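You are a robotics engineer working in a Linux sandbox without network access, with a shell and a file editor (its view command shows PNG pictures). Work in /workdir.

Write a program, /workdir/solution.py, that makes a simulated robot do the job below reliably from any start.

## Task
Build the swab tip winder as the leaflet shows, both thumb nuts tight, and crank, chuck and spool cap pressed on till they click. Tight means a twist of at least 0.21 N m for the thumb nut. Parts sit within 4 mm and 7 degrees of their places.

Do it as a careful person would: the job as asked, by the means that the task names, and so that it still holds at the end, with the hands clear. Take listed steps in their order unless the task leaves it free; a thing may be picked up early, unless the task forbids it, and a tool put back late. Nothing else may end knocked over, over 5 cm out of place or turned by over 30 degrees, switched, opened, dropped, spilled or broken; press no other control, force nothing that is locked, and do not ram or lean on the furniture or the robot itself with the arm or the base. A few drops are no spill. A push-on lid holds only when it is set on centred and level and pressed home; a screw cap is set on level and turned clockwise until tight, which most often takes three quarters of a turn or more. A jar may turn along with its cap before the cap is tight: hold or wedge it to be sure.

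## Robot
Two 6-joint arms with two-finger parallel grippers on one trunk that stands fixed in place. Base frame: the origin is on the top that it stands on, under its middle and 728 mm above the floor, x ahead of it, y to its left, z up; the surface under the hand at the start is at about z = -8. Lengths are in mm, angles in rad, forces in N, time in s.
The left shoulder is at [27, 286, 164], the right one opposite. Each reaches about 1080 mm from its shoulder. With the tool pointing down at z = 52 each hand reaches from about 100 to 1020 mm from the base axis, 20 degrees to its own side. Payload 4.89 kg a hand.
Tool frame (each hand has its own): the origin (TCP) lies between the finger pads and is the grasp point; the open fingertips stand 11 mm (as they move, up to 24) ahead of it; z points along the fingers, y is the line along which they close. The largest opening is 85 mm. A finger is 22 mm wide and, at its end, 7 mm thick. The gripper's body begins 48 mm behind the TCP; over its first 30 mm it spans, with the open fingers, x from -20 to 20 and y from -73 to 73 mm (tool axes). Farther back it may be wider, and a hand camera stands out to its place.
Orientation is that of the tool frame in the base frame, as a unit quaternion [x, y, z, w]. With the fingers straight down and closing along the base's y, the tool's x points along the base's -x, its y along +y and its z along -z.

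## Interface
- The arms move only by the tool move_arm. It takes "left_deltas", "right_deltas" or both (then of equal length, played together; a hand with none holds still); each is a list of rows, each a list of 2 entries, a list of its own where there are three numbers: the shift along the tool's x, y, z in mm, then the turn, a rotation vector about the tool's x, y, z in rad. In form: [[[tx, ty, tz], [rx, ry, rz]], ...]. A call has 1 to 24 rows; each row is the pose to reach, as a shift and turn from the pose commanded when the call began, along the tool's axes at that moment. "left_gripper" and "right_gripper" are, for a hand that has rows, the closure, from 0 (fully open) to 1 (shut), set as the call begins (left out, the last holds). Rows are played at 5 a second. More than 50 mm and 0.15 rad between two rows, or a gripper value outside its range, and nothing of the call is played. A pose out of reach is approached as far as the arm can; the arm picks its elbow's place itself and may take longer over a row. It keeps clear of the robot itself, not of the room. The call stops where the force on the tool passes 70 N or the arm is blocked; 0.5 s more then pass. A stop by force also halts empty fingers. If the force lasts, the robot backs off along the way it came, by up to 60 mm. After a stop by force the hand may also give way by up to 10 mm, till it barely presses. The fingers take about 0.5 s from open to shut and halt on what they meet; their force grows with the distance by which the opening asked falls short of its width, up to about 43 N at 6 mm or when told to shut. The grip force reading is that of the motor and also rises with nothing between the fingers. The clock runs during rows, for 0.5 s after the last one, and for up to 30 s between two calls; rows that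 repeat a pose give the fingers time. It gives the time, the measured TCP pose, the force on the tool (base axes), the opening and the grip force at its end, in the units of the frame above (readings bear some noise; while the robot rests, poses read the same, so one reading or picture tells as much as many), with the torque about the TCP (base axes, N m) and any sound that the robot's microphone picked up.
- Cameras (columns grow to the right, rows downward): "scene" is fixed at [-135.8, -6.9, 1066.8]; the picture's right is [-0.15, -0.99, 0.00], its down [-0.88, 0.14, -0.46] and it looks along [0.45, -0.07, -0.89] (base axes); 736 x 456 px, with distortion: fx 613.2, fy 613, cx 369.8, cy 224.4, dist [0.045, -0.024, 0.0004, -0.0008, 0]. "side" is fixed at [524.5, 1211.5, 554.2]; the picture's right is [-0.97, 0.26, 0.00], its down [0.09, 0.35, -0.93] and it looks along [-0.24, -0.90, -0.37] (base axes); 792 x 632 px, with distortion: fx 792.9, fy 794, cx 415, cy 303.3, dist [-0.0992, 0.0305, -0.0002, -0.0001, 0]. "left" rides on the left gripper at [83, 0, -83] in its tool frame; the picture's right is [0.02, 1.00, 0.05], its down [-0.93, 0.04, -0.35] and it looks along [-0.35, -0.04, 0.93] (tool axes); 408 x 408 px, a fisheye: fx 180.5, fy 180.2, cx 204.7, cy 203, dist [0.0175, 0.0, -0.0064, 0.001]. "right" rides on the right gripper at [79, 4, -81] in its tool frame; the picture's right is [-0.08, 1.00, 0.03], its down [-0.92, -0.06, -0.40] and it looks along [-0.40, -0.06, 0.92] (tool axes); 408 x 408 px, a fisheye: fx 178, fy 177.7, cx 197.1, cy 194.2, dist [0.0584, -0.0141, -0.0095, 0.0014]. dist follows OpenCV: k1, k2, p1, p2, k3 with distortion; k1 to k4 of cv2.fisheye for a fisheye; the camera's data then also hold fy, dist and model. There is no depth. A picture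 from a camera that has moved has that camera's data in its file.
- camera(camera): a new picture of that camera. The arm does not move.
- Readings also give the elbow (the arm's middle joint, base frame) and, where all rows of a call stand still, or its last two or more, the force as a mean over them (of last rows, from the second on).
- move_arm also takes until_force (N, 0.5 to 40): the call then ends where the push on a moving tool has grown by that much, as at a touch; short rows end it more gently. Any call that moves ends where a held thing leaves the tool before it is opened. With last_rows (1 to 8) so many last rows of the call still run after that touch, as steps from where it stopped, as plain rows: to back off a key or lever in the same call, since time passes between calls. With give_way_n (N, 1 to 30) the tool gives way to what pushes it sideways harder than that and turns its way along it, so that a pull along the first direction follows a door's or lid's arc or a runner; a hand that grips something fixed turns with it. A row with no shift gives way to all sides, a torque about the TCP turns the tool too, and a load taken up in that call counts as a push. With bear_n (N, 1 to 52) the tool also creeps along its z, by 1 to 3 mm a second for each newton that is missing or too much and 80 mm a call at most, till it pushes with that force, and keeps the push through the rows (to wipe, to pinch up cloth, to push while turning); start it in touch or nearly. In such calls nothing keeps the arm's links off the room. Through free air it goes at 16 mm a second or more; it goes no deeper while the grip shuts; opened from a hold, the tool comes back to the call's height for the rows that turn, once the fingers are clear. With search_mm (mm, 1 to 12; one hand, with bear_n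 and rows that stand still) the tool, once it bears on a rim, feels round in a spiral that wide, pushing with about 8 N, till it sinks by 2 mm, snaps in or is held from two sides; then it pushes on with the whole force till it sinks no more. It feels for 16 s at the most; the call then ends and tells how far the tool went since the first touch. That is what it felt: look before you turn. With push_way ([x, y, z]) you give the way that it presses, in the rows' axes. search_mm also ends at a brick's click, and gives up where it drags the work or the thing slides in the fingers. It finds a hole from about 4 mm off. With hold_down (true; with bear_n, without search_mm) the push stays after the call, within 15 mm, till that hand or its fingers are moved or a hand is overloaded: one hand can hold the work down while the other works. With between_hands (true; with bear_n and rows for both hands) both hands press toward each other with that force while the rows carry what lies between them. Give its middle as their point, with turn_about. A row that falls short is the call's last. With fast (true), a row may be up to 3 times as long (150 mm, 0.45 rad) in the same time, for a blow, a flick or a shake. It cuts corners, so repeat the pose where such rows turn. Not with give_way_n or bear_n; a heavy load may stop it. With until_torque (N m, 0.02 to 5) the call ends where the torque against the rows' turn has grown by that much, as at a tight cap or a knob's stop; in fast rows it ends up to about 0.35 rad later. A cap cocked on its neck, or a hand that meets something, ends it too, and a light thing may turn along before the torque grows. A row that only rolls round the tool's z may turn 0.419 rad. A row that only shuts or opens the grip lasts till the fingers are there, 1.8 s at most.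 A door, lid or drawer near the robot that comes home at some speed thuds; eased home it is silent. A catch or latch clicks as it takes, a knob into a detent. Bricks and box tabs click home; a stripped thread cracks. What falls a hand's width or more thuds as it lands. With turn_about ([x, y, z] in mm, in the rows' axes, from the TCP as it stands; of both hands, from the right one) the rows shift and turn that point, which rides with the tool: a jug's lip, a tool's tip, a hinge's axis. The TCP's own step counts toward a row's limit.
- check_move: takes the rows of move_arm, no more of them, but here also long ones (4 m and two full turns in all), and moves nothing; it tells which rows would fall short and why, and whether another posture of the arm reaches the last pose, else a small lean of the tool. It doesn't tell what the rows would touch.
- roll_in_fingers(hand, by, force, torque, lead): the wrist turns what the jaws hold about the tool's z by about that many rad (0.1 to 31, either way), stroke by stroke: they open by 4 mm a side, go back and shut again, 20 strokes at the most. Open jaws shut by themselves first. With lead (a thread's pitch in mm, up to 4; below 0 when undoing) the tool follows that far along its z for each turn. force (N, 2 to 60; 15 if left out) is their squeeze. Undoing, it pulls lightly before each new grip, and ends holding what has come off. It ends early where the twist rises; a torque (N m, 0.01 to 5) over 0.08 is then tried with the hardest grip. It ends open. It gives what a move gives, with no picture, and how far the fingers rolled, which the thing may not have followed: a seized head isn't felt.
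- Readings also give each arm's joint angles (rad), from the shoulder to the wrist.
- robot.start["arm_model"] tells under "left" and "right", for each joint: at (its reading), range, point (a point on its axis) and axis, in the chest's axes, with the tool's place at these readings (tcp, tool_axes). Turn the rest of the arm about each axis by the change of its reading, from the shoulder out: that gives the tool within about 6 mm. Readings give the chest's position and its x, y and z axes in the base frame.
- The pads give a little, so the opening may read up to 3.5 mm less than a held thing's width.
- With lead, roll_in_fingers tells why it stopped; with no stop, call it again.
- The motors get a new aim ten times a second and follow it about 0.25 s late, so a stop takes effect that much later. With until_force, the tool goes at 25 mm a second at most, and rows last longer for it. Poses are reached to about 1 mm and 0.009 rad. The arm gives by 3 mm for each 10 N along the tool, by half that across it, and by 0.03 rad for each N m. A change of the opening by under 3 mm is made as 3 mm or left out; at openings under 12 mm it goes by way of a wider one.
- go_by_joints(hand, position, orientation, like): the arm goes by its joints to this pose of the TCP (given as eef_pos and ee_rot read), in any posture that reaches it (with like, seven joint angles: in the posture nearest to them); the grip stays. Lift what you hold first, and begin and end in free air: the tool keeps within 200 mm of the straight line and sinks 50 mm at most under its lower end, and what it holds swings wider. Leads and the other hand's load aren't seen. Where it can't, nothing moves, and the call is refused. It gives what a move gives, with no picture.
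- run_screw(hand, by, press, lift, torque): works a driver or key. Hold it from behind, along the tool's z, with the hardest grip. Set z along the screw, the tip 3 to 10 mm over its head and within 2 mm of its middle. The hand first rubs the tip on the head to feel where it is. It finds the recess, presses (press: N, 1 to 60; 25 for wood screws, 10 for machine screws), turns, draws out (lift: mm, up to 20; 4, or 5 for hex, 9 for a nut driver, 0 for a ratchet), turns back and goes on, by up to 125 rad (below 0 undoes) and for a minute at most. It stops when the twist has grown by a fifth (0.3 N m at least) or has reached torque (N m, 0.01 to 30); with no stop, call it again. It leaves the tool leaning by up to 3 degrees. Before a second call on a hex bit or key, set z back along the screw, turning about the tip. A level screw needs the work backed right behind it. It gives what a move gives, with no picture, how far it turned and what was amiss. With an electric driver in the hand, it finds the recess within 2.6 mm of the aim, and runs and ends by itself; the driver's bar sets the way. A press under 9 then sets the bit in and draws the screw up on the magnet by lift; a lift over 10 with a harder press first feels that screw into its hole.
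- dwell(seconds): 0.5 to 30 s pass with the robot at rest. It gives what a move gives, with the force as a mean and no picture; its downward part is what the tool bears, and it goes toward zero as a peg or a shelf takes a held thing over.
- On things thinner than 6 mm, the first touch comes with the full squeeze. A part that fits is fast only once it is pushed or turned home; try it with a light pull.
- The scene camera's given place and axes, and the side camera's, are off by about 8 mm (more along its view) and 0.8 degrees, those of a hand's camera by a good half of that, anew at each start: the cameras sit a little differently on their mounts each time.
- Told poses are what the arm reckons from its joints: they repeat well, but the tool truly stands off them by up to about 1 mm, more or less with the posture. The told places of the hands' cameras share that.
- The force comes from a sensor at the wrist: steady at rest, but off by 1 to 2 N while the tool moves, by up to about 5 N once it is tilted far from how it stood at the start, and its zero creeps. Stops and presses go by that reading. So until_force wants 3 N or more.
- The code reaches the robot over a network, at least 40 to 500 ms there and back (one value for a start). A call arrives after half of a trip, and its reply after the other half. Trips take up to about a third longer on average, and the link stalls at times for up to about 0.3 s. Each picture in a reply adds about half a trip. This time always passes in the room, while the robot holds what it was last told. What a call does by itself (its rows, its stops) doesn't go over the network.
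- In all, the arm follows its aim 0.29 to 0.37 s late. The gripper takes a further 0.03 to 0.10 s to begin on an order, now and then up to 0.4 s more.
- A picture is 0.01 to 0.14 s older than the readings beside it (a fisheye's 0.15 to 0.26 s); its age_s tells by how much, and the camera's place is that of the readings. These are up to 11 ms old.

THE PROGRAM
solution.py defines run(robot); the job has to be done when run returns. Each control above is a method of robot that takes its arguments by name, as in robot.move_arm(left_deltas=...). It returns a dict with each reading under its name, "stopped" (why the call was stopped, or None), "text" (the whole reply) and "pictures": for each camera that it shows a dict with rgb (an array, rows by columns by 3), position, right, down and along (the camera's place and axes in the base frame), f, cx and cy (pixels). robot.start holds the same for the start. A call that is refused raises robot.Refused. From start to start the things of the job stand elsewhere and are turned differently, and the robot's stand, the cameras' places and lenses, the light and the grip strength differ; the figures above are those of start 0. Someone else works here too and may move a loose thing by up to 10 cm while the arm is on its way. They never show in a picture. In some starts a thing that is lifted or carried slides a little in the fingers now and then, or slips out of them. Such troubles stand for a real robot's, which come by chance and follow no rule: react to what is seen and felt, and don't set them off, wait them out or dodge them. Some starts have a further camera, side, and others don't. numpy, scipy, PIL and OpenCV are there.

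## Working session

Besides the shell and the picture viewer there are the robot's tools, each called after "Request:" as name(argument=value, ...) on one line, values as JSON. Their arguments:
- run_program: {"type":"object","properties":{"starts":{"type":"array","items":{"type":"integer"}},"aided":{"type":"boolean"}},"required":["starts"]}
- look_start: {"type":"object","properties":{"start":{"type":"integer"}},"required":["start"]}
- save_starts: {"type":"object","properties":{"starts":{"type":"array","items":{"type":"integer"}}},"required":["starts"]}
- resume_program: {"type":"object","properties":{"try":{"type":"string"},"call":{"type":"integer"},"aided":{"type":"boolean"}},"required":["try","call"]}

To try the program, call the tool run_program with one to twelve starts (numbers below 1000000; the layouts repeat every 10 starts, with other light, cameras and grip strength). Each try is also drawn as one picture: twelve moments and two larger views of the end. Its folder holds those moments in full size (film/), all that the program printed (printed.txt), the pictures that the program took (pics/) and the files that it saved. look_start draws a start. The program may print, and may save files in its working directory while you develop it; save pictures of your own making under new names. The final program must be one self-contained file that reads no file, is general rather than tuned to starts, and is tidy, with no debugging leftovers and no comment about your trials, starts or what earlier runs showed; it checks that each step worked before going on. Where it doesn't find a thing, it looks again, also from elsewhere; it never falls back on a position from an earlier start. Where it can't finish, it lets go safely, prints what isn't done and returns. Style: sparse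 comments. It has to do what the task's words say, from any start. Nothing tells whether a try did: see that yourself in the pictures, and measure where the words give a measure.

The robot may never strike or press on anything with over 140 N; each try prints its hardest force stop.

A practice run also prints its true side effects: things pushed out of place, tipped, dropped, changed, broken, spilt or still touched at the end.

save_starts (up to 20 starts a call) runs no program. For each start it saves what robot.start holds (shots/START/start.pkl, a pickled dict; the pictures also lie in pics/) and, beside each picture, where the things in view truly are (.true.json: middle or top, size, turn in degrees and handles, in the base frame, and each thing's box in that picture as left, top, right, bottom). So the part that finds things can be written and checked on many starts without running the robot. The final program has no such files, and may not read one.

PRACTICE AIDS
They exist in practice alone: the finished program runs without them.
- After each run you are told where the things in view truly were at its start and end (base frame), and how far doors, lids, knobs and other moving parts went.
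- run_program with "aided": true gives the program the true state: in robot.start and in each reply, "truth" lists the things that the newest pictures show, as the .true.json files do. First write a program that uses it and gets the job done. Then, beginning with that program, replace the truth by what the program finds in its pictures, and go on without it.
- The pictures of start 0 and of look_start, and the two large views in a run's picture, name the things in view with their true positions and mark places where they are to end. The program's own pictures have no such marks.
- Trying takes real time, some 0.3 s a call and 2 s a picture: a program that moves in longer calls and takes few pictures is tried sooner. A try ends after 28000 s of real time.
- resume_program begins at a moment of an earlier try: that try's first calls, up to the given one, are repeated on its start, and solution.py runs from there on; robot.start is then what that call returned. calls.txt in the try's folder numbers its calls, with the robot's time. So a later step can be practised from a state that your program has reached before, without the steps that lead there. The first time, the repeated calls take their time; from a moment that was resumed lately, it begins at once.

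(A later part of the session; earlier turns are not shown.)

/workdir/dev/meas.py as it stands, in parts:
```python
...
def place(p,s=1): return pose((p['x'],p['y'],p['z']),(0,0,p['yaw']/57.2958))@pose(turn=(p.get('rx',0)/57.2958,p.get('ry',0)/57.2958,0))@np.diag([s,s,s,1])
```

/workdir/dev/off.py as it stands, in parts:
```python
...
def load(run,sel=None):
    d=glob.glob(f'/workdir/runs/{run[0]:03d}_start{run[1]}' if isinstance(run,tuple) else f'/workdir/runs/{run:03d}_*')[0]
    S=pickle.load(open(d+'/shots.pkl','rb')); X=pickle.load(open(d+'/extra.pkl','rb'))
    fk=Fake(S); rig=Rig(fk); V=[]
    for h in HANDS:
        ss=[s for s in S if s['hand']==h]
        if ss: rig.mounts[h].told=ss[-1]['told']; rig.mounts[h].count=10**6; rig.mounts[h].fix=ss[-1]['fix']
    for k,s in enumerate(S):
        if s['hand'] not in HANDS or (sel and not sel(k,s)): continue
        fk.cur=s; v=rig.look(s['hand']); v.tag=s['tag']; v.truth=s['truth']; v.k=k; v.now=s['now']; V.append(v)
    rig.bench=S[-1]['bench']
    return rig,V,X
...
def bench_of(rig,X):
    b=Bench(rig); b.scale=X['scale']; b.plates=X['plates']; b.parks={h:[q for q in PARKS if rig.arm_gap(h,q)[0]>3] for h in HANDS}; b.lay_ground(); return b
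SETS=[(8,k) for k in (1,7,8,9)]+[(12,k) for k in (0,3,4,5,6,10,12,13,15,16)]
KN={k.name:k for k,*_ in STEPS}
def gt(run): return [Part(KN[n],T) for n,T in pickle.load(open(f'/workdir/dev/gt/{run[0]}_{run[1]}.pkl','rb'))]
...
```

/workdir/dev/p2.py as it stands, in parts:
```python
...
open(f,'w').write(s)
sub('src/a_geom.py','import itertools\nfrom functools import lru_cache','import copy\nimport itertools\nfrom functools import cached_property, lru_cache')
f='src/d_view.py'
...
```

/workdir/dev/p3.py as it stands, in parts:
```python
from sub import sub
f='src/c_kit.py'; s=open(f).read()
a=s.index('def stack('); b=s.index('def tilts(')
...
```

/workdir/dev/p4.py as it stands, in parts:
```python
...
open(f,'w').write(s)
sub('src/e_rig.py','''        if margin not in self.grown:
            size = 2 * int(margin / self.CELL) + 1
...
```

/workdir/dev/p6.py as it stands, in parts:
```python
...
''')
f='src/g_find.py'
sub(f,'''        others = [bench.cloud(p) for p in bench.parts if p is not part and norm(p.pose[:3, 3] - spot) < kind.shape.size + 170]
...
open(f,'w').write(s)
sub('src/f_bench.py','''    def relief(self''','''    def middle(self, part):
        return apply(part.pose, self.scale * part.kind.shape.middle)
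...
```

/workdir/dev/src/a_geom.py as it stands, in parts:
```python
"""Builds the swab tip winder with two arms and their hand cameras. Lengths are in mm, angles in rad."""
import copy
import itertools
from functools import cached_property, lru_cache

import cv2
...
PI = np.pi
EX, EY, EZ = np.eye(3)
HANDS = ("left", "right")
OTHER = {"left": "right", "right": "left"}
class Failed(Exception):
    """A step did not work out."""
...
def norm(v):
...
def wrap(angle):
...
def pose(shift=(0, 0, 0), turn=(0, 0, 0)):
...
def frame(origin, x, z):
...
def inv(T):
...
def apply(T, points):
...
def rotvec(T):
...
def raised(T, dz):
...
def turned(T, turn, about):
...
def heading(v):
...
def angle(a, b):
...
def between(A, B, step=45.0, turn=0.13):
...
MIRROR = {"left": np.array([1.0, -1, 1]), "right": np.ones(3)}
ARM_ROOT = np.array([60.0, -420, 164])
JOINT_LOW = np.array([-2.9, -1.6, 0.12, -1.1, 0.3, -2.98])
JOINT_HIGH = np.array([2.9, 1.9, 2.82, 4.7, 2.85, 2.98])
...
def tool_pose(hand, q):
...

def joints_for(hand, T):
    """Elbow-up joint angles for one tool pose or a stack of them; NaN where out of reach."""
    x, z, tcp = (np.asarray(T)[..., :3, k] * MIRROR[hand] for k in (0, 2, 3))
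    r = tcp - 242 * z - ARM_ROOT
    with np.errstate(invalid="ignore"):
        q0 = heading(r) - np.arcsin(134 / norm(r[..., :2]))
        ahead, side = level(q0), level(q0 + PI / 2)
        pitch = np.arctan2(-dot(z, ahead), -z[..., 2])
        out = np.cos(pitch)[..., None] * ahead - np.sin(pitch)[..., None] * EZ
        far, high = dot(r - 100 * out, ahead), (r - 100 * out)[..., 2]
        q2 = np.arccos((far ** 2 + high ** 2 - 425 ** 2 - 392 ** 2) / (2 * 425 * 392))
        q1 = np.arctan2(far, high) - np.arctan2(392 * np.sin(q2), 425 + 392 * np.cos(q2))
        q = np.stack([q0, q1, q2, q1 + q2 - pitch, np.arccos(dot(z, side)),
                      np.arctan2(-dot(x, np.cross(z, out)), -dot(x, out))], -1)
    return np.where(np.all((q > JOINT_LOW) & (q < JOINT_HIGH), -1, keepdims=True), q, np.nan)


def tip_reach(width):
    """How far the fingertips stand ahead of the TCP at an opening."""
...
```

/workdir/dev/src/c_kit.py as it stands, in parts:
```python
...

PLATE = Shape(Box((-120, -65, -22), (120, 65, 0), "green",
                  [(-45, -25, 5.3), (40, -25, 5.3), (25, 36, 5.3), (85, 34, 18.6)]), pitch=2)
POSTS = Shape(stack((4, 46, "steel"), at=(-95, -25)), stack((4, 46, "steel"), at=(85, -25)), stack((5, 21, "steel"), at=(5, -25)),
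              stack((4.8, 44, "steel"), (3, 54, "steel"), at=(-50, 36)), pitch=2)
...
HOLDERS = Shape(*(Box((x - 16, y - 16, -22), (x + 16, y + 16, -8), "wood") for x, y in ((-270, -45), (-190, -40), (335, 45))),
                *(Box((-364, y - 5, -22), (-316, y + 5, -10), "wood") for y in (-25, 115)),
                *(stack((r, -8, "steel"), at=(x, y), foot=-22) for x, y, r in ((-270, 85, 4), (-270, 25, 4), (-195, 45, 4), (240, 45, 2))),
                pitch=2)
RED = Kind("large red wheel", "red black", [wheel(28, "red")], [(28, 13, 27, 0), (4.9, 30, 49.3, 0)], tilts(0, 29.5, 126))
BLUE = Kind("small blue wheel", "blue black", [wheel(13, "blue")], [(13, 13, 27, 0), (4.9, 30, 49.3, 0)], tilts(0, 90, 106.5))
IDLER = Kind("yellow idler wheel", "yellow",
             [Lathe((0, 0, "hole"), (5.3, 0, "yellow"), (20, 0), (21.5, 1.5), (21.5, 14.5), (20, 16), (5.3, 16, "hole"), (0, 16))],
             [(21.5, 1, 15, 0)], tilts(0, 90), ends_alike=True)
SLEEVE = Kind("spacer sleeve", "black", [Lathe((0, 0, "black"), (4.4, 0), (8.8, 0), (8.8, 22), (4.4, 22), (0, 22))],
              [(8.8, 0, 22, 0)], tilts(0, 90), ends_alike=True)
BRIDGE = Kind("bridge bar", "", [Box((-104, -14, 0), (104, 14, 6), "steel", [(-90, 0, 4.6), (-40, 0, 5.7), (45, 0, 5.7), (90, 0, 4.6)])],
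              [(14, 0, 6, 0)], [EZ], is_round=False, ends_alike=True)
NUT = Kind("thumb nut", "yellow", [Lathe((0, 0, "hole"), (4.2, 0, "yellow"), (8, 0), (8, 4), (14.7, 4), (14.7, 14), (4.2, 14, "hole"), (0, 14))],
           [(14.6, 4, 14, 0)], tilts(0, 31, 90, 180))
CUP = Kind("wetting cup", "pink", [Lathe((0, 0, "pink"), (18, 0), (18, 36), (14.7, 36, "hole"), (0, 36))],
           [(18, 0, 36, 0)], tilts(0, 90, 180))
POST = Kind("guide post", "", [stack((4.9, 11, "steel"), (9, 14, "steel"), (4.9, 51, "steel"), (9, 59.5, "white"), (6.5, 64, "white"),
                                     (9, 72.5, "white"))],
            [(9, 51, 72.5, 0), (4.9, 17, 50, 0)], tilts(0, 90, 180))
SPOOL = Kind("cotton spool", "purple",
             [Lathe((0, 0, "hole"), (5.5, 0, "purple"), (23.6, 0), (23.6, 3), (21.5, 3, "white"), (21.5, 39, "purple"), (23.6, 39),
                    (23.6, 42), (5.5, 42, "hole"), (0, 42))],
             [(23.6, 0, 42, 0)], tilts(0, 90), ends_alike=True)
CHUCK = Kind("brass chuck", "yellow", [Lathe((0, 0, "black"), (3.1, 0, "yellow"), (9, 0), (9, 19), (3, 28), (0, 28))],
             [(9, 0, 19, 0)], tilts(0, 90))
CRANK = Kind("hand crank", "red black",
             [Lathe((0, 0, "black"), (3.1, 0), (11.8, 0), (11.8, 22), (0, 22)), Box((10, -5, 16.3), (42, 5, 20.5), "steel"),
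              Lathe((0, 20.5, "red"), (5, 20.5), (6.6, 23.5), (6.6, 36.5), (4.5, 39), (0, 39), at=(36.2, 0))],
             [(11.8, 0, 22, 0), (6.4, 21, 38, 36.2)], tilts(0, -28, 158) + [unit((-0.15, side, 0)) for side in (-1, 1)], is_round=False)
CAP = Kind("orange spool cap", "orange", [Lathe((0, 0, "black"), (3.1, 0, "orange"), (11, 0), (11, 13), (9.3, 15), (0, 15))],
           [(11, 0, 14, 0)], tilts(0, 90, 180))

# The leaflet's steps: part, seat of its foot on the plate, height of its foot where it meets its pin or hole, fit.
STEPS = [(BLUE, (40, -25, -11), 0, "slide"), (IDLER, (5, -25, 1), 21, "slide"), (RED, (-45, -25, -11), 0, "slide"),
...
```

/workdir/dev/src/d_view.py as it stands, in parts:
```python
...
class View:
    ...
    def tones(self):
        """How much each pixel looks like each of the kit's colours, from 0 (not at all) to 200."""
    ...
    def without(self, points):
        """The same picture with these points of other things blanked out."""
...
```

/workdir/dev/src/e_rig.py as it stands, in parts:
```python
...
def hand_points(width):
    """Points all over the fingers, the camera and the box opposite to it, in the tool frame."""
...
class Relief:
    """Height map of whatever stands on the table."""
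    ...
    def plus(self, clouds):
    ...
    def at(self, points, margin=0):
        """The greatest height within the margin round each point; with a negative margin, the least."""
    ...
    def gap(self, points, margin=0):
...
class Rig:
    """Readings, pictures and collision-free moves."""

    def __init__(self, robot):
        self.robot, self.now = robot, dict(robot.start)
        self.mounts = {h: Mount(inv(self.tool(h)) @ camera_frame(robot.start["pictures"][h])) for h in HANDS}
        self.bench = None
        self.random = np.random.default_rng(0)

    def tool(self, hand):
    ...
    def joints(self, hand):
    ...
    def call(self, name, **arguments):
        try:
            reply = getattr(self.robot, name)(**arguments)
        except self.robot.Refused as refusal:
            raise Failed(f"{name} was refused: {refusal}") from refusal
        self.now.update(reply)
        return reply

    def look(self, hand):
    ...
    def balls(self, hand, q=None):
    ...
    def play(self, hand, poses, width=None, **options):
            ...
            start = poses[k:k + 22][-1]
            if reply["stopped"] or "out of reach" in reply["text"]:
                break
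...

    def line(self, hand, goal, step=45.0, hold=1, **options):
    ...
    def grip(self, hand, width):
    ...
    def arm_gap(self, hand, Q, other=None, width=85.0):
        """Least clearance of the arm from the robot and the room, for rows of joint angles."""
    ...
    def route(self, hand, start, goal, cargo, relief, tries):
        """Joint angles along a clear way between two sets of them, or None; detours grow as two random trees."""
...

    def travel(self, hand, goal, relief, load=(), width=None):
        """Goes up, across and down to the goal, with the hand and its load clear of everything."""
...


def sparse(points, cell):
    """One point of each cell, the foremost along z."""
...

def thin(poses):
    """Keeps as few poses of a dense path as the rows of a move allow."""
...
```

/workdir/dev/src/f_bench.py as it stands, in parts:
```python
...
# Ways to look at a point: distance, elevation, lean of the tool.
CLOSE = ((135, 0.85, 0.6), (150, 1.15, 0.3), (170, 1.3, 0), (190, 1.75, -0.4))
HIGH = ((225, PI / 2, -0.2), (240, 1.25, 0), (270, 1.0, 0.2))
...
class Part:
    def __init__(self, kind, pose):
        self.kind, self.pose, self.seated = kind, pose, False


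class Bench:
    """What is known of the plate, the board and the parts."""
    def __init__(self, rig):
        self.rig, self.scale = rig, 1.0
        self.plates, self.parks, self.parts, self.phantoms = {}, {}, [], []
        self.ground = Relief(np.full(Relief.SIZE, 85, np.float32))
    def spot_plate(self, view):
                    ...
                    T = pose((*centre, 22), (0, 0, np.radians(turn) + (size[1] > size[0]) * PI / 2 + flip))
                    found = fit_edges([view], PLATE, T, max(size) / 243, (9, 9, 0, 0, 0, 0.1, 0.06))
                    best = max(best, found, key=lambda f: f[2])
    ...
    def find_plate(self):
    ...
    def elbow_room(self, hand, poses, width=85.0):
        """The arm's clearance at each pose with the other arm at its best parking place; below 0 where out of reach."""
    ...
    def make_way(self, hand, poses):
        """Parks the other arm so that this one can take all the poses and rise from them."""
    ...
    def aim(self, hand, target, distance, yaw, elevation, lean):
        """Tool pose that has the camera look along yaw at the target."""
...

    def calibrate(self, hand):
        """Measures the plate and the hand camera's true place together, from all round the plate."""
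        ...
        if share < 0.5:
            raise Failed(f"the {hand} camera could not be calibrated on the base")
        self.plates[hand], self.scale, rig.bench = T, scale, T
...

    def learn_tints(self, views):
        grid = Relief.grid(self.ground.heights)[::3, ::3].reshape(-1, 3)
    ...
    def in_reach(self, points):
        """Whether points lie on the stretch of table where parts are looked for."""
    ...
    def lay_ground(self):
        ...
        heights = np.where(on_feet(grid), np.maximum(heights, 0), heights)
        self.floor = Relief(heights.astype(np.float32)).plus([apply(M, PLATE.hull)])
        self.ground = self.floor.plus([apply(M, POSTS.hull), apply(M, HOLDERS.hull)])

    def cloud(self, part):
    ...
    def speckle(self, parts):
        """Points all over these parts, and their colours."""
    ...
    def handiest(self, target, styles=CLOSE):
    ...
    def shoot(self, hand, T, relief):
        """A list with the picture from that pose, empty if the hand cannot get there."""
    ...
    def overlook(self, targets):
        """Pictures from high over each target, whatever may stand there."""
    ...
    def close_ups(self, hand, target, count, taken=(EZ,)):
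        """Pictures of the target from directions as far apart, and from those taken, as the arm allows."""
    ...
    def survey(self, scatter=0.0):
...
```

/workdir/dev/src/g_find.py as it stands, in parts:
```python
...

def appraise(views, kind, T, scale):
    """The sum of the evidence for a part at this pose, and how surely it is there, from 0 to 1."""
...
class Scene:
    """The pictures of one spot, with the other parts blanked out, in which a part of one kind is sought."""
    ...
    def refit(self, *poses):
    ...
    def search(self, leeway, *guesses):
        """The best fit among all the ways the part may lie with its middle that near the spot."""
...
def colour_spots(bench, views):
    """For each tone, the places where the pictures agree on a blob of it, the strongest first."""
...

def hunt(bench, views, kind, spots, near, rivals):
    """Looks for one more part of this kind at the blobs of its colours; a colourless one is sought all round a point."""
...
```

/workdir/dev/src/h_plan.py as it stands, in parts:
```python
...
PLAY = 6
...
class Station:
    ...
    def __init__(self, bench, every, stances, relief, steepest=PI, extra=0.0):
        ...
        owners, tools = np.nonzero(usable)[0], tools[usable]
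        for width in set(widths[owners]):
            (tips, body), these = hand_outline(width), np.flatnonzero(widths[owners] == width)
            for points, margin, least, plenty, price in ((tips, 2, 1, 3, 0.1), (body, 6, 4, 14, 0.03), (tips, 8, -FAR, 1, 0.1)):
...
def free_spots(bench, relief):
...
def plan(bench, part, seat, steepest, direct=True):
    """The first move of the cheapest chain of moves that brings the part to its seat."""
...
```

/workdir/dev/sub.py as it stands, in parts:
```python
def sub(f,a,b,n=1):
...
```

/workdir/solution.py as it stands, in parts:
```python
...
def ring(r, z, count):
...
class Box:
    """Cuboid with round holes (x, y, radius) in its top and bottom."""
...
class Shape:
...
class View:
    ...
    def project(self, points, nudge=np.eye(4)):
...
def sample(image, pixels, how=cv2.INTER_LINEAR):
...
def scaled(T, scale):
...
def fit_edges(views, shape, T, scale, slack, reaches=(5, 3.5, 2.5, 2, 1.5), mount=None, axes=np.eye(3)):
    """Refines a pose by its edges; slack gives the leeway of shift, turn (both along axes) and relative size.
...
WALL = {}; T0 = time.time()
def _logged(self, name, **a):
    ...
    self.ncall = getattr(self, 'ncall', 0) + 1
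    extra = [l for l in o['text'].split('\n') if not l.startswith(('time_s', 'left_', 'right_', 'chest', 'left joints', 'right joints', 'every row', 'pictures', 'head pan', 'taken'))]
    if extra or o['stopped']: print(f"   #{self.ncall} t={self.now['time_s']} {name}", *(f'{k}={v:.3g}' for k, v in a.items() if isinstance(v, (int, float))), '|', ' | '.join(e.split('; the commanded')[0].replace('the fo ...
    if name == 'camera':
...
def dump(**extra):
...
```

```bash
cd /workdir/dev; python - <<'E'
from sub import sub
f='src/e_rig.py'
s=open(f).read()
a=s.index('    def travel(self'); z=s.index('def sparse(')
s=s[:a]+'''    def ways(self, hand, goal, relief, cargo, floors):
        """Rows of tool poses that lead up, across and down to the goal, with the cargo clear of everything."""
        other = self.balls(OTHER[hand])
        for floor, tries in [(floor, 0) for floor in floors] + [(80, 150), (0, 600), (0, 600)]:
            start = self.tool(hand)
            ends = [raised(T, max(0, 14 - relief.gap(apply(T, cargo), 16), floor - apply(T, cargo)[:, 2].min())) for T in (start, goal)]
            up, down = between(start, ends[0]), between(ends[1], goal)
            Q = joints_for(hand, ends + up + down, 0.06)
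            if np.isnan(Q).any():
                continue
            gaps = self.arm_gap(hand, np.vstack([Q, self.joints(hand)]), other, self.width(hand))
            way = gaps.min() > min(5, gaps[-2:].min() - 2) and self.route(hand, Q[0], Q[1], cargo, relief, tries)
            if way:
                rows = up + ends[:1] if ends[0][2, 3] > start[2, 3] + 1 else []
                for a, b in zip(way, way[1:]):
                    rows += thin(tool_pose(hand, np.linspace(a, b, 2 + int(np.abs(b - a).max() / 0.01)))) + [tool_pose(hand, b)]
                yield rows + (ends[1:] + down + [goal] if ends[1][2, 3] > goal[2, 3] + 1 else [])

    def rise(self, hand, relief, load=()):
        """Goes straight up till the hand can open wide and its load is clear."""
        cargo = np.concatenate([hand_points(round(self.width(hand))), hand_points(85), np.reshape(load, (-1, 3))])
        lack = 10 - relief.gap(apply(self.tool(hand), cargo), 16)
        if lack > 2:
            self.line(hand, raised(self.tool(hand), lack), 25, hold=0)

    def travel(self, hand, goal, relief, load=(), width=None):
        widths = {round(self.width(hand)), round(width or self.width(hand))}
        cargo = sparse(np.concatenate([hand_points(w) for w in widths] + [np.reshape(load, (-1, 3))]), 9)
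        if max(widths) > min(widths) + 2:
            self.rise(hand, relief)
        floors = (30, 55, 80, 105, 135, 170) if len(load) else (80, 105, 55, 135, 30, 170)
        for rows in itertools.islice(self.ways(hand, goal, relief, cargo, floors), 3):
            stopped = self.play(hand, rows, width=width)["stopped"]
            if stopped:
                raise Failed(f"the {hand} hand was stopped on its way")
            if norm(self.tool(hand)[:3, 3] - goal[:3, 3]) < 7:
                return
            nearest = norm((rows - self.tool(hand))[:, :3, 3]).argmin()
            self.play(hand, between(self.tool(hand), rows[nearest]) + rows[:nearest][::-1])
        raise Failed(f"no clear way for the {hand} hand")


'''+s[z:]
open(f,'w').write(s)
sub(f,'''if reply["stopped"] or "out of reach" in reply["text"]:''','''if reply["stopped"] or norm(self.tool(hand)[:3, 3] - start[:3, 3]) > 25:''')
sub(f,'''        self.bench = None
''','''        self.bench, self.snaps = None, 0
''')
sub(f,'''        self.now.update(reply)
''','''        self.now.update(reply)
        self.snaps += bool(re.search("heard.*(snap|click)", reply["text"]))
''')
f='src/a_geom.py'
sub(f,'import itertools\n','import itertools\nimport re\n')
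sub(f,'def joints_for(hand, T):','def joints_for(hand, T, beyond=0.0):')
sub(f,'(q > JOINT_LOW) & (q < JOINT_HIGH)','(q > JOINT_LOW - beyond) & (q < JOINT_HIGH + beyond)')

f='src/c_kit.py'
sub(f,'''PLATE = Shape(Box((-120, -65, -22), (120, 65, 0), "green",
                  [(-45, -25, 5.3), (40, -25, 5.3), (25, 36, 5.3), (85, 34, 18.6)]), pitch=2)''','''HOLES = [(-45, -25, 5.3), (40, -25, 5.3), (25, 36, 5.3), (85, 34, 18.6)]
PLATE = Shape(Box((-120, -65, -22), (120, 65, 0), "green", HOLES), pitch=2)''')
s=open(f).read(); a=s.index("# The leaflet's steps")
s=s[:a]+'''
class Step:
    """A step of the leaflet: where the part's foot sits on the plate, and at what height it meets its pin or hole."""

    def __init__(self, kind, place, meet, fit="slide", yaw=0.0):
        self.kind, self.place, self.stroke, self.fit, self.yaw = kind, np.array(place), meet - place[2], fit, yaw


STEPS = [Step(BLUE, (40, -25, -11), 0), Step(IDLER, (5, -25, 1), 21), Step(RED, (-45, -25, -11), 4),
         Step(SLEEVE, (-95, -25, 0), 46), Step(SLEEVE, (85, -25, 0), 46),
         Step(BRIDGE, (-5, -25, 22), 50),
         Step(NUT, (-95, -25, 28), 46, "screw"), Step(NUT, (85, -25, 28), 46, "screw"),
         Step(CUP, (85, 34, -11), 0), Step(POST, (25, 36, -11), 0), Step(SPOOL, (-50, 36, 0), 54),
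         Step(CHUCK, (40, -25, 40), 50, "click"), Step(CRANK, (-45, -25, 40), 50, "click", PI), Step(CAP, (-50, 36, 45), 54, "click")]
'''
open(f,'w').write(s)

f='src/f_bench.py'
sub(f,'(190, 1.75, -0.4))','(190, 1.75, -0.4), (215, 0.85, 0.4))')
sub(f,'''        self.kind, self.pose, self.seated = kind, pose, False
''','''        self.kind, self.pose, self.last_seen, self.seated = kind, pose, pose[:3, 3], False
''')
sub(f,'self.plates, self.parks, self.parts, self.phantoms = {}, {}, [], []','self.parks, self.parts, self.phantoms, self.snags = {}, [], [], []')
s=open(f).read(); a=s.index('    def calibrate(self'); z=s.index('    def learn_tints')
s=s[:a]+'''    def circle_plate(self, hand):
        middle, views = self.rig.bench[:3, 3], []
        outward = heading(middle - ARM_ROOT * MIRROR[hand])
        for turn, distance, elevation, lean in ROUND:
            T = self.aim(hand, middle, distance, outward - turn * MIRROR[hand][1], elevation, lean)
            T = raised(T, max(0, 15 - self.ground.gap(apply(T, hand_points(85)))))
            if self.elbow_room(hand, [T])[0] > 8:
                views += self.shoot(hand, T, self.ground)
        if len(views) < 3:
            raise Failed(f"the {hand} hand could not get round the base")
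        return views

    def calibrate(self):
        """Measures the plate, the kit's scale and the hand cameras' true places together; gives the pictures."""
        rig, plates = self.rig, []
        rounds = [self.circle_plate(hand) for hand in HANDS]
        fits = [fit_edges(views, PLATE, rig.bench, self.scale, (9, 9, 12, 0, 0, 0.1, 0.06), (12, 9, 6, 4, 3, 2, 1.5), views[0].mount)
                for views in rounds]
        self.scale = np.mean([scale for _, scale, _ in fits])
        for views, (T, _, _) in zip(rounds, fits):
            T, _, share = fit_edges(views, PLATE, T, self.scale, (9, 9, 12, 0.01, 0.01, 0.1), (2, 1.5, 1.5), views[0].mount)
            if share < 0.45:
                raise Failed("the cameras could not be calibrated on the base")
            plates.append(T)
        mean = np.mean(plates, 0)
        rig.bench = self.plate = frame(mean[:3, 3], mean[:3, 0], EZ)
        self.lay_ground()
        for views in rounds:
            self.learn_tints(views)
        return rounds[0] + rounds[1]

    def track_plate(self, views):
        """Follows the plate, which lies loose, and what sits on it; tells whether it was seen."""
        views = [view.without(self.speckle(self.parts)[0]) for view in views]
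        T, _, share = fit_edges(views, PLATE, self.plate, self.scale, (3, 3, 0, 0, 0, 0.03), (6, 4, 2.5, 1.5))
        if share > 0.4:
            self.move_plate(T)
        return share > 0.4

    def regain_plate(self):
        views = self.overlook(self.plate[:3, 3] + ring(50, 0, 3)[0])
        T, _, share = max(map(self.spot_plate, views), key=lambda found: found[2], default=(None, 1, 0))
        if share > 0.25:
            along = T[:3, 0] * np.sign(T[:3, 0] @ self.plate[:3, 0])
            self.move_plate(frame((*T[:2, 3], self.plate[2, 3]), along, EZ))
            self.track_plate(views)

    def move_plate(self, T):
        for part in self.parts:
            if part.seated:
                part.pose = T @ inv(self.plate) @ part.pose
        self.plate = T
        self.lay_ground()

    def seat(self, step):
        return self.plate @ pose(self.scale * step.place, step.yaw * EZ)

'''+s[z:]
open(f,'w').write(s)
sub(f,'''        self.floor = Relief(heights.astype(np.float32)).plus([apply(M, PLATE.hull)])
        self.ground = self.floor.plus([apply(M, POSTS.hull), apply(M, HOLDERS.hull)])
''','''        plate = scaled(self.plate, self.scale)
        self.floor = Relief(heights.astype(np.float32)).plus([apply(plate, PLATE.hull)])
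        for x, y, radius in HOLES:
            self.floor.heights[norm(grid - apply(plate, (x, y, 0))) < radius - 2] -= 11 * self.scale
        self.ground = self.floor.plus([apply(plate, POSTS.hull), apply(M, HOLDERS.hull)])
''')

f='src/g_find.py'
s=open(f).read(); a=s.index('def hunt(')
s=s[:a]+'''def hunt(bench, views, kind, spots, near, rivals, extent):
    """Looks for one more part of this kind at the blobs of its colours; a colourless one is sought all round a point."""
    if kind.tones:
        points, colours = bench.speckle(bench.parts)
        lists = [[s for s in spots[tone] if norm((points[colours == tone] - s) * (1, 1, 0.3)).min(initial=99) > 7][:6] for tone in kind.tones]
        places, leeway = [s for group in itertools.zip_longest(*lists) for s in group if s is not None], 30 if kind is RED else 24
    else:
        steps = 56.0 * np.array(sorted(itertools.product(range(-18, 19), range(-18, 19), [0]), key=norm)[1:])
        places, leeway = near + steps[norm(steps) < extent], 32
        places[:, 2] = bench.floor.at(places) + 10
        places = [near, *places[bench.in_reach(places)]]
    best = None, 0.0
    for spot in places:
        T, evidence, sure = Scene(bench, views, kind, spot).search(leeway)
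        sure -= 0.1 * sum(k is kind and norm(spot - p) < 30 for k, p in bench.phantoms)
        if sure > max(best[1], 0.33) and (sure > 0.68 or all(Scene(bench, views, k, spot).search(leeway)[1] < evidence for k in rivals)):
            best = T, sure
        if best[1] > (0.57 if kind.tones else 0.45):
            break
    return best


class Stock:
    """Keeps track of where the loose parts are."""
    ORDER = [SPOOL, CUP, IDLER, RED, BLUE, CRANK, CAP, NUT, CHUCK, BRIDGE, POST, SLEEVE]
    RACKS = {BRIDGE: (-340, 45, -7), POST: (335, 45, 17)}

    def __init__(self, bench):
        self.bench = bench
        self.lost = [Part(step.kind, bench.plate @ pose(bench.scale * np.array(self.RACKS.get(step.kind, EZ)))) for step in STEPS]

    def take(self, views, extent=210):
        """Looks for all the parts whose places are not known."""
        bench, spots = self.bench, colour_spots(self.bench, views)
        for part in sorted(self.lost, key=lambda p: self.ORDER.index(p.kind)):
            rivals = {p.kind for p in self.lost if p.kind.tones and p.kind.tones[:1] == part.kind.tones[:1]} - {part.kind}
            T = hunt(bench, views, part.kind, spots, part.last_seen, rivals, extent)[0]
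            if T is not None:
                part.pose = T
                self.lost.remove(part)
                bench.parts.append(part)

    def lose(self, part):
        self.bench.parts.remove(part)
        self.lost.append(part)

    def inspect(self, part):
        """Fits the part to new close-ups and gives these, or none if it is not there."""
        bench, spot, views = self.bench, self.bench.middle(part), []
        hand = bench.handiest(spot)
        for hand in (hand, hand, OTHER[hand]):
            views += bench.close_ups(hand, spot, 2, [view.eye - spot for view in views] or [EZ])
            T, _, sure = Scene(bench, views, part.kind, spot, part).search(14, part.pose)
            if len(views) > 2 or len(views) == 2 and (sure < 0.15 or sure > 0.5 and min(T[2, 2], part.pose[2, 2]) > 0.999):
                break
        if sure < 0.36:
            bench.phantoms.append((part.kind, spot))
            self.lose(part)
            return []
        part.pose = T
        part.last_seen = bench.middle(part)
        return views

    def check_round(self, part, views):
        """Follows the part's neighbours if the pictures show that they have been moved."""
        bench = self.bench
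        for other in [p for p in bench.parts if not p.seated and 0 < norm(bench.middle(p) - bench.middle(part)) < 170]:
            spot = bench.middle(other)
            clear = [v for v in Scene(bench, views, other.kind, spot, other).views if sample(v.free, v.project(bench.cloud(other))).mean() > 0.8]
            if clear and appraise(clear, other.kind, other.pose, bench.scale)[1] < 0.12:
                other.last_seen = spot
                self.lose(other)
                self.take(views + bench.overlook(spot + ring(70, 0, 3)[0]))

    def locate(self, kind, near):
        """The loose part of this kind nearest to a point, freshly measured, and the pictures of it."""
        bench = self.bench
        for effort in range(7):
            gone = [p for p in self.lost if p.kind is kind]
            if gone and effort < 2:
                self.take(bench.overlook(gone[0].last_seen + ring(70, 0, 4)[0]))
            if any(p in self.lost for p in gone):
                self.take(bench.survey(35), 210 if effort < 3 else 1000)
            loose = [p for p in bench.parts if p.kind is kind and not p.seated]
            part = min(loose, key=lambda p: norm(bench.middle(p) - near), default=None)
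            views = part and self.inspect(part)
            if views:
                self.check_round(part, views)
                return part, views
        return None, []
'''
open(f,'w').write(s)

f='src/h_plan.py'
sub(f,'''        for width in set(widths[owners]):
''','''        for snag in bench.snags:
            costs += (norm((tools - snag)[:, :3, 3]) < 25) & (norm((tools - snag)[:, :3, :3]).max(1) < 0.3)
        for width in set(widths[owners]):
''')
E
cat > src/i_work.py <<'E'


# ---------------------------------------------------------------- handling a part

TWIST, THREAD_PITCH = 0.3, 1.25


class Transfer:
    """Carries out one planned move of a part."""

    def __init__(self, stock, part, move, step):
        self.stock, self.bench, self.rig = stock, stock.bench, stock.bench.rig
        self.part, self.move, self.step = part, move, step
        self.hand, self.kind, self.scale, self.width = move.hand, part.kind, stock.bench.scale, move.grip.width
        self.held = inv(move.grip.tool)
        self.stance = inv(self.bench.plate) @ move.place @ self.held

    @property
    def tool(self):
        return self.rig.tool(self.hand)

    @property
    def relief(self):
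        return self.bench.relief(self.part)

    @property
    def load(self):
        return apply(self.held, self.scale * self.kind.shape.hull)

    @property
    def goal(self):
        return self.bench.plate @ self.stance @ inv(self.held)

    def height(self):
        return self.tool[2, 3] - self.goal[2, 3]

    def holding(self):
        return -4.5 < self.rig.width(self.hand) - self.width < 2.5

    def check_hold(self):
        if not self.holding():
            raise Failed(f"the {self.kind.name} is not in the fingers")

    def opening(self, T):
        relief, widths = self.relief, [min(85, round(self.width + play)) for play in (16, 12, 9, PLAY)]
        return next((w for w in widths if relief.gap(apply(T, hand_points(w)), 6) > 1), widths[-1])

    def press(self, force, rows=8, **options):
        return self.rig.play(self.hand, [self.tool] * rows, bear_n=force, **options)

    def pick(self, views):
        rig, hand, part, shape = self.rig, self.hand, self.part, self.kind.shape
        pick, opening = self.move.pick, self.opening(self.move.pick)
        back = pick @ pose((0, 0, -28))
        back = raised(back, max(0, 3 - self.relief.gap(apply(back, hand_points(opening)), 4)))[:3, 3] - pick[:3, 3]
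        self.bench.make_way(hand, [pick])
        rig.travel(hand, pose(back) @ pick, self.bench.relief(), width=opening)
        view = rig.look(hand)
        T = fit_edges([view], shape, part.pose, self.scale, (1, 1), (3, 2, 1.5))[0]
        in_sight = sample(view.free, view.project(self.bench.cloud(part))).mean() > 0.5
        if in_sight and appraise([view], self.kind, T, self.scale)[1] < 0.2:
            raise Failed(f"the {self.kind.name} has moved")
        pick = T @ inv(part.pose) @ pick
        rig.line(hand, pick, 5, until_force=6)
        if norm((self.tool - pick)[:3, 3]) > 3:
            rig.line(hand, pose(back) @ pick)
            raise Failed(f"the fingers did not get round the {self.kind.name}")
        rig.grip(hand, 0)
        if not self.holding():
            self.let_go()
            raise Failed(f"the {self.kind.name} was missed")
        view = rig.look(hand)
        slack = (2, 0.7, 0, 0, 0, 0 if self.kind.is_round else 0.01)
        self.held = inv(view.tool) @ fit_edges([view], shape, view.tool @ self.held, self.scale, slack, (4, 2.5, 1.5), axes=view.tool[:3, :3])[0]

    def watch(self):
        """Measures how the part sits in the fingers now, and where the plate is; tells whether it has kept its seat."""
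        self.check_hold()
        view, pads = self.rig.look(self.hand), (tip_reach(self.width) - 8) * EZ

        def fit(swing):
            T = view.tool @ turned(self.held, swing * EY, pads)
            slack = (2, 0.5, 2, 0, 0.1 if swing else 0.01, 0 if self.kind.is_round else 0.01)
            T = fit_edges([view], self.kind.shape, T, self.scale, slack, (8, 5, 3, 2, 1.5), axes=view.tool[:3, :3])[0]
            return T, appraise([view], self.kind, T, self.scale)[1] * (0.85 if swing else 1)

        T, sure = max(map(fit, (0, -0.2, 0.2, -0.5, 0.5, -0.8, 0.8)), key=lambda found: found[1])
        self.part.pose, self.held = T, inv(view.tool) @ T
        self.bench.track_plate([view])
        change = self.held @ self.move.grip.tool
        return sure > 0.25 and norm(rotvec(change)) < 0.1 and norm(apply(change, pads) - pads) < 7

    def carry(self):
        rig, hand = self.rig, self.hand
        rig.line(hand, raised(self.tool, 16), 8, hold=0)
        self.check_hold()
        self.part.pose = self.tool @ self.held
        self.bench.make_way(hand, [self.goal])
        rig.travel(hand, raised(self.goal, 14 + self.move.final * self.scale * self.step.stroke), self.relief, self.load)

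    def lower(self, T):
        self.rig.line(self.hand, raised(T, -12), 2, until_force=3)
        self.check_hold()
        self.let_go()

    def let_go(self):
        if self.holding():
            self.part.pose = self.tool @ self.held
        self.rig.grip(self.hand, max(self.opening(self.tool), self.rig.width(self.hand) + 4))
        self.rig.line(self.hand, self.tool @ pose((0, 0, -22)), 11, hold=0)
        self.rig.rise(self.hand, self.bench.relief())

    def sink(self):
        """Lowers the part, feeling for the hole where it lands on a rim; tells whether it went on."""
        enough = 2.5 if self.step.fit == "slide" else self.scale * self.step.stroke - 4
        self.rig.line(self.hand, raised(self.tool, -self.height() - 5), 2.5, until_force=5)
        for width in (3, 5):
            self.check_hold()
            if self.height() > enough:
                self.press(10, 3, search_mm=width, push_way=(-self.tool[2, :3]).tolist())
        self.check_hold()
        return self.height() <= enough

    def insert(self):
        stroke = self.scale * self.step.stroke
        for _ in range(3):
            if not self.watch():
                raise Failed(f"the {self.kind.name} has shifted in the fingers")
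            self.rig.line(self.hand, raised(self.goal, stroke + 4), 5, until_force=5)
            if self.sink():
                return
            self.rig.line(self.hand, raised(self.tool, stroke + 14 - self.height()), 8)
        self.bench.snags.append(self.move.place)
        raise Failed(f"the {self.kind.name} did not go into its place")

    def tighten(self):
        rig, hand = self.rig, self.hand
        wrist, tight = rig.joints(hand)[5], False
        self.part.pose = self.tool @ self.held
        for _ in range(6):
            reply = rig.call("roll_in_fingers", hand=hand, by=25, force=20, torque=TWIST, lead=THREAD_PITCH * self.scale)
            tight = "torque asked" in reply["text"]
            if tight or self.height() < -2:
                break
        rig.rise(hand, self.bench.relief())
        rig.play(hand, [self.tool @ pose(turn=a * EZ) for a in np.linspace(0, wrist - rig.joints(hand)[5], 17)[1:]])
        if not tight:
            raise Failed("the thumb nut did not come tight")

    def click(self):
        rig, hand, snaps = self.rig, self.hand, self.rig.snaps
        self.press(20)
        self.let_go()
        if rig.snaps > snaps:
            return
        top = apply(self.bench.seat(self.step), self.scale * self.kind.shape.solids[0].z[-1] * EZ)
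        touch = frame(top, self.tool[:3, 0], -EZ) @ pose((0, 0, -tip_reach(0)))
        rig.line(hand, raised(touch, 30))
        rig.grip(hand, 0)
        rig.line(hand, raised(touch, -4), 4, until_force=5)
        for force in (32, 42, 52):
            if rig.snaps == snaps:
                self.press(force)
        rig.line(hand, raised(touch, 30), 15)
        if rig.snaps == snaps:
            raise Failed(f"the {self.kind.name} did not click")

    def set_aside(self):
        """Puts the held part down on a free spot of the board."""
        rig, hand, relief = self.rig, self.hand, self.relief
        rig.rise(hand, relief, self.load)
        for spot, turn in itertools.product(free_spots(self.bench, relief), (0, 0.5, -0.5, 1, -1, 1.6, -1.6)):
            T = pose(turn=turn * EZ) @ self.tool
            cloud = apply(T, np.concatenate([self.load, hand_points(round(self.width))]))
            T = pose(spot - (*cloud[:len(self.load), :2].mean(0), cloud[:, 2].min())) @ T
            clear = relief.gap(apply(T, np.concatenate([self.load, hand_points(round(self.width + PLAY))])), 4) > -1
            if clear and self.bench.elbow_room(hand, [T], 50.0)[0] > 4:
                self.bench.make_way(hand, [T])
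                rig.travel(hand, raised(T, 14), relief, self.load)
                return self.lower(T)
        self.lower(raised(self.tool, -relief.gap(apply(self.tool, self.load))))

    def recover(self):
        """Leaves the hand empty and clear after a mishap with the part in it."""
        with contextlib.suppress(Failed):
            if self.holding():
                return self.set_aside()
        if self.rig.width(self.hand) > 3:
            self.rig.line(self.hand, raised(self.tool, -self.relief.gap(apply(self.tool, self.load)) - 3), 4, until_force=4)
            return self.let_go()
        below = apply(self.tool @ self.held, self.scale * self.kind.shape.middle)
        self.part.last_seen = np.append(below[:2], self.bench.floor.at(below) + 10)
        self.stock.lose(self.part)
        self.rig.line(self.hand, raised(self.tool, 50))

    def run(self, views, in_place):
        try:
            self.pick(views)
        except Failed:
            self.bench.snags.append(self.move.pick)
            raise
        try:
            if not (in_place and self.sink()):
                self.carry()
                if not self.move.final:
                    return self.lower(self.goal)
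                self.insert()
        except Failed:
            self.recover()
            raise
        {"slide": self.let_go, "screw": self.tighten, "click": self.click}[self.step.fit]()


# ---------------------------------------------------------------- the job

def misfit(bench, part, step):
    """How far the part is off its seat: sideways, upwards and in tilt."""
    seat = bench.seat(step)
    offset = bench.middle(part) - apply(seat, bench.scale * part.kind.shape.middle)
    tilt = angle(part.pose[:3, 2], EZ)
    return norm(offset[:2]), offset[2], min(tilt, PI - tilt) if part.kind.ends_alike else tilt


def confirm(bench, part, step):
    """Looks whether the part sits in its place."""
    spot = apply(bench.seat(step), bench.scale * part.kind.shape.middle)
    views = bench.close_ups(bench.handiest(spot), spot, 2)
    if not (views and bench.track_plate(views)):
        bench.regain_plate()
    scene = Scene(bench, views, part.kind, spot, part)
    if not scene.views:
        return False
    part.pose, _, sure = scene.refit(*(raised(bench.seat(step), dz) for dz in (0, 5, 10)))
    aside, above, tilt = misfit(bench, part, step)
    return sure > 0.25 and aside < 3 and abs(above) < 3 and tilt < 0.12


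def install(stock, step):
    bench, trouble = stock.bench, None
    for _ in range(16):
        part, views = stock.locate(step.kind, bench.seat(step)[:3, 3])
        if not part:
            raise Failed(f"the {step.kind.name} was not found")
        aside, above, tilt = misfit(bench, part, step)
        in_place = aside < 3 and above < step.stroke - 2 and tilt < 0.15
        try:
            if not (in_place and step.fit == "slide" and above < 2.5):
                seat = raised(part.pose, -above) if in_place else bench.seat(step)
                move = plan(bench, part, seat, 1.0 if step.fit == "slide" else 0.0, step.fit == "slide" or tilt < 0.15)
                Transfer(stock, part, move, step).run(views, in_place and move.final)
                if not (move.final and confirm(bench, part, step)):
                    continue
            part.pose, part.seated = bench.seat(step), True
            return
        except Failed as mishap:
            trouble = mishap
    raise Failed(f"the {step.kind.name} could not be fitted ({trouble})")


def run(robot):
    rig = Rig(robot)
    bench, done = Bench(rig), 0
    try:
        bench.find_plate()
        views = bench.calibrate()
        stock = Stock(bench)
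        stock.take(views + bench.survey())
        for step in STEPS:
            install(stock, step)
            done += 1
    except Failed as trouble:
        print(f"Stopped: {trouble}. Not fitted: {', '.join(step.kind.name for step in STEPS[done:])}.")
    for hand in bench.parks:
        with contextlib.suppress(Failed):
            rig.travel(hand, tool_pose(hand, bench.parks[hand][0]), bench.relief(), width=85)
E
python - <<'E'
from sub import sub
sub('src/a_geom.py','import copy\n','import contextlib\nimport copy\n')
sub('off.py','KN={k.name:k for k,*_ in STEPS}','KN={s.kind.name:s.kind for s in STEPS}')
sub('off.py',"b.plates=X['plates']; ","b.plate=rig.bench; ")
E
cat > dbg.py <<'E'

import pickle, time, traceback
_SHOTS = []; _LOG = []; WALL = {}; T0 = time.time(); _G = {}; _EV = []
np.set_printoptions(precision=1, suppress=True, linewidth=200)
def log(*a, show=False):
    r = _G.get('rig'); line = f"#{getattr(r, 'ncall', 0)} t={r.now['time_s']:.0f} " + ' '.join(f'{x:.2f}' if isinstance(x, (float, np.floating)) else str(x) for x in a)
    _LOG.append(line)
    if show: print(line[:170])
def _short(k): return {RED: 'red', BLUE: 'blue', IDLER: 'idler'}.get(k, k.name.split()[-1])
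_call = Rig.call
def _logged(self, name, **a):
    _G['rig'] = self
    t0 = time.time(); o = _call(self, name, **a); WALL[name] = WALL.get(name, 0) + np.array([1, time.time() - t0])
    self.ncall = getattr(self, 'ncall', 0) + 1
    extra = [l for l in o['text'].split('\n') if not l.startswith(('time_s', 'left_', 'right_', 'chest', 'left joints', 'right joints', 'every row', 'pictures', 'head pan', 'taken', 'truth'))]
    if extra or o['stopped']:
        txt = ' | '.join(e.split('; the commanded')[0].replace('the force on the tool changed by as much as was asked', 'touch').replace('out of reach, approached as far as the arm can', 'OOR') for e in extra)
        log('   ', name, *(f'{k}={v:.3g}' for k, v in a.items() if isinstance(v, (int, float))), '|', txt[:400], show=any(w in txt for w in ('OOR', 'blocked', '70 N', 'crack')))
    if name == 'camera':
        h = a['camera']; p = dict(o['pictures'][h]); b = _G.get('bench')
        p.update(hand=h, truth=o.get('truth'), tag=f"#{self.ncall} " + _G.get('tag', ''), now={k: v for k, v in self.now.items() if k.startswith(('left_', 'right_'))}, bench=self.bench)
        if h in HANDS: p.update(told=self.mounts[h].told, fix=self.mounts[h].fix)
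        if b: p.update(parts=[(q.kind.name, q.pose, q.seated) for q in b.parts], plate=b.plate)
        _SHOTS.append(p)
    return o
Rig.call = _logged
def _true(kind, T):
    b = _G['bench']; mid = apply(T, b.scale * kind.shape.middle)
    c = [t for t in _SHOTS[-1]['truth'] or [] if t['name'] == kind.name]
    s = f"{_short(kind)} at {mid} tilt {np.degrees(angle(T[:3, 2], EZ)):.0f}"
    if c:
        t = min(c, key=lambda t: norm(t['centre'] - mid)); s += f" TRUE d={t['centre'] - mid} tilt {t['tilt']}"
    return s + f" [shot {len(_SHOTS) - 1}]"
def _wrap(owner, name, after=None, before=None, tag=False):
    f = owner[name] if isinstance(owner, dict) else getattr(owner, name)
    def g(*a, **k):
        old = _G.get('tag', '')
        if tag: _G['tag'] = _G.get('kind', '') + ' ' + name
        if before: before(*a, **k)
        try: r = f(*a, **k)
        except Failed as e:
            if not getattr(e, 'told', 0): e.told = 1; log('  FAILED in', name, ':', e, show=True)
            raise
        finally: _G['tag'] = old
        if after: after(r, *a, **k)
        return r
    if isinstance(owner, dict): owner[name] = g
    else: setattr(owner, name, g)
G_ = globals()
_wrap(Bench, 'calibrate', lambda r, b: (_G.update(bench=b), log('calibrated', len(r), round(b.scale * 1000), b.plate[:3, 3])), tag=True)
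_wrap(Bench, 'survey', lambda r, b, *a: log('survey', len(r), show=bool(a)), tag=True)
_wrap(Bench, 'regain_plate', lambda r, b: log('REGAIN plate', b.plate[:3, 3], show=True), tag=True)
_wrap(Rig, 'travel')
_wrap(Bench, 'track_plate', lambda r, b, v: log('  plate', r, (b.plate - _G['p0'])[:2, 3], round(np.degrees(wrap(heading(b.plate[:3, 0]) - heading(_G['p0'][:3, 0]))), 2), _G['share']), lambda b, v: _G.update(p0=b.plate))
_wrap(G_, 'fit_edges', lambda r, *a, **k: _G.update(share=r[2]))
_wrap(G_, 'appraise', lambda r, *a, **k: _G.setdefault('sures', []).append(int(100 * r[1])))
_wrap(G_, 'hunt', lambda r, b, v, k, *a: log('  hunt', _true(k, r[0]) if r[0] is not None else _short(k) + ' NONE', r[1], show=r[0] is None))
_wrap(Scene, 'refit', lambda r, *a: _G.update(sure=r[2]))
_wrap(Stock, 'inspect', lambda r, s, p: log('  inspect', len(r), _G.get('sure', 0), _true(p.kind, p.pose), show=not r), tag=True)
_wrap(Stock, 'lose', lambda r, s, p: log('  LOSE', _short(p.kind), p.last_seen, _G['tag'], show='check' in _G['tag']))
_wrap(Stock, 'check_round', tag=True); _wrap(Stock, 'locate', tag=True)
_wrap(G_, 'plan', lambda m, b, p, *a: log('  plan', m.hand, 'slant', round(np.degrees(m.grip.slant)), 'w', round(m.grip.width), 'final' if m.final else 'stage', 'room', b.elbow_room(m.hand, [m.pick, m.place], 50.0)))
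def _held(t):
    c = t.held @ t.move.grip.tool; pads = (tip_reach(t.width) - 8) * EZ
    return f"held {apply(c, pads) - pads} {np.degrees(rotvec(c))} w {t.rig.width(t.hand) - t.width:.1f} " + _true(t.kind, t.tool @ t.held)
_wrap(Transfer, 'pick', lambda r, t, *a: log('  pick', _G['sures'][-1:], _held(t)), tag=True)
_wrap(Transfer, 'watch', lambda r, t: log('  watch', r, _G['sures'][-7:], _held(t)), tag=True)
for n_ in ('sink', 'press', 'tighten'):
    _wrap(Transfer, n_, lambda r, t, *a, n_=n_, **k: log('  ' + n_, *a, (t.tool - t.goal)[:3, 3], 'F', t.rig.force(t.hand)))
_wrap(Transfer, 'let_go', None, lambda t: log('  let_go', (t.tool - t.goal)[:3, 3], 'F', t.rig.force(t.hand)))
_wrap(Transfer, 'set_aside', None, lambda t: log('  set_aside'))
_wrap(G_, 'confirm', lambda r, b, p, s: log('  confirm', r, _G.get('sure', 0), np.array(misfit(b, p, s)) * (1, 1, 57.3), _true(p.kind, p.pose), show=not r), tag=True)
_wrap(G_, 'install', lambda r, *a: _G.update(done=_G.get('done', 0) + 1), lambda st, s: (_G.update(kind=_short(s.kind)), log('==', s.kind.name)))
_run = run
def run(robot):
    try: _run(robot)
    except Exception: print(traceback.format_exc()[-900:])
    finally:
        print('done', _G.get('done', 0), 'sim', round(_G['rig'].now['time_s']), 'wall', round(time.time() - T0), 'cpu', round(time.process_time()))
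        open('log.txt', 'w').write('\n'.join(_LOG) + '\n')
        pickle.dump(_SHOTS, open('shots.pkl', 'wb')); pickle.dump(dict(scale=_G['bench'].scale if 'bench' in _G else 1), open('extra.pkl', 'wb'))
E
cat > mk.sh <<'E'
#!/bin/bash
cd /workdir/dev; cat src/[a-z]_*.py $1 > ../solution.py; python -m pyflakes ../solution.py 2>/dev/null; python -c "exec(open('/workdir/solution.py').read())"; wc -l ../solution.py
E
chmod +x mk.sh; ./mk.sh dbg.py; df -h /workdir | tail -1; du -sh /workdir/runs
```

```text
1837 ../solution.py
/dev/vda        252G  2.6G   79G   4% /
1.1G	/workdir/runs
```

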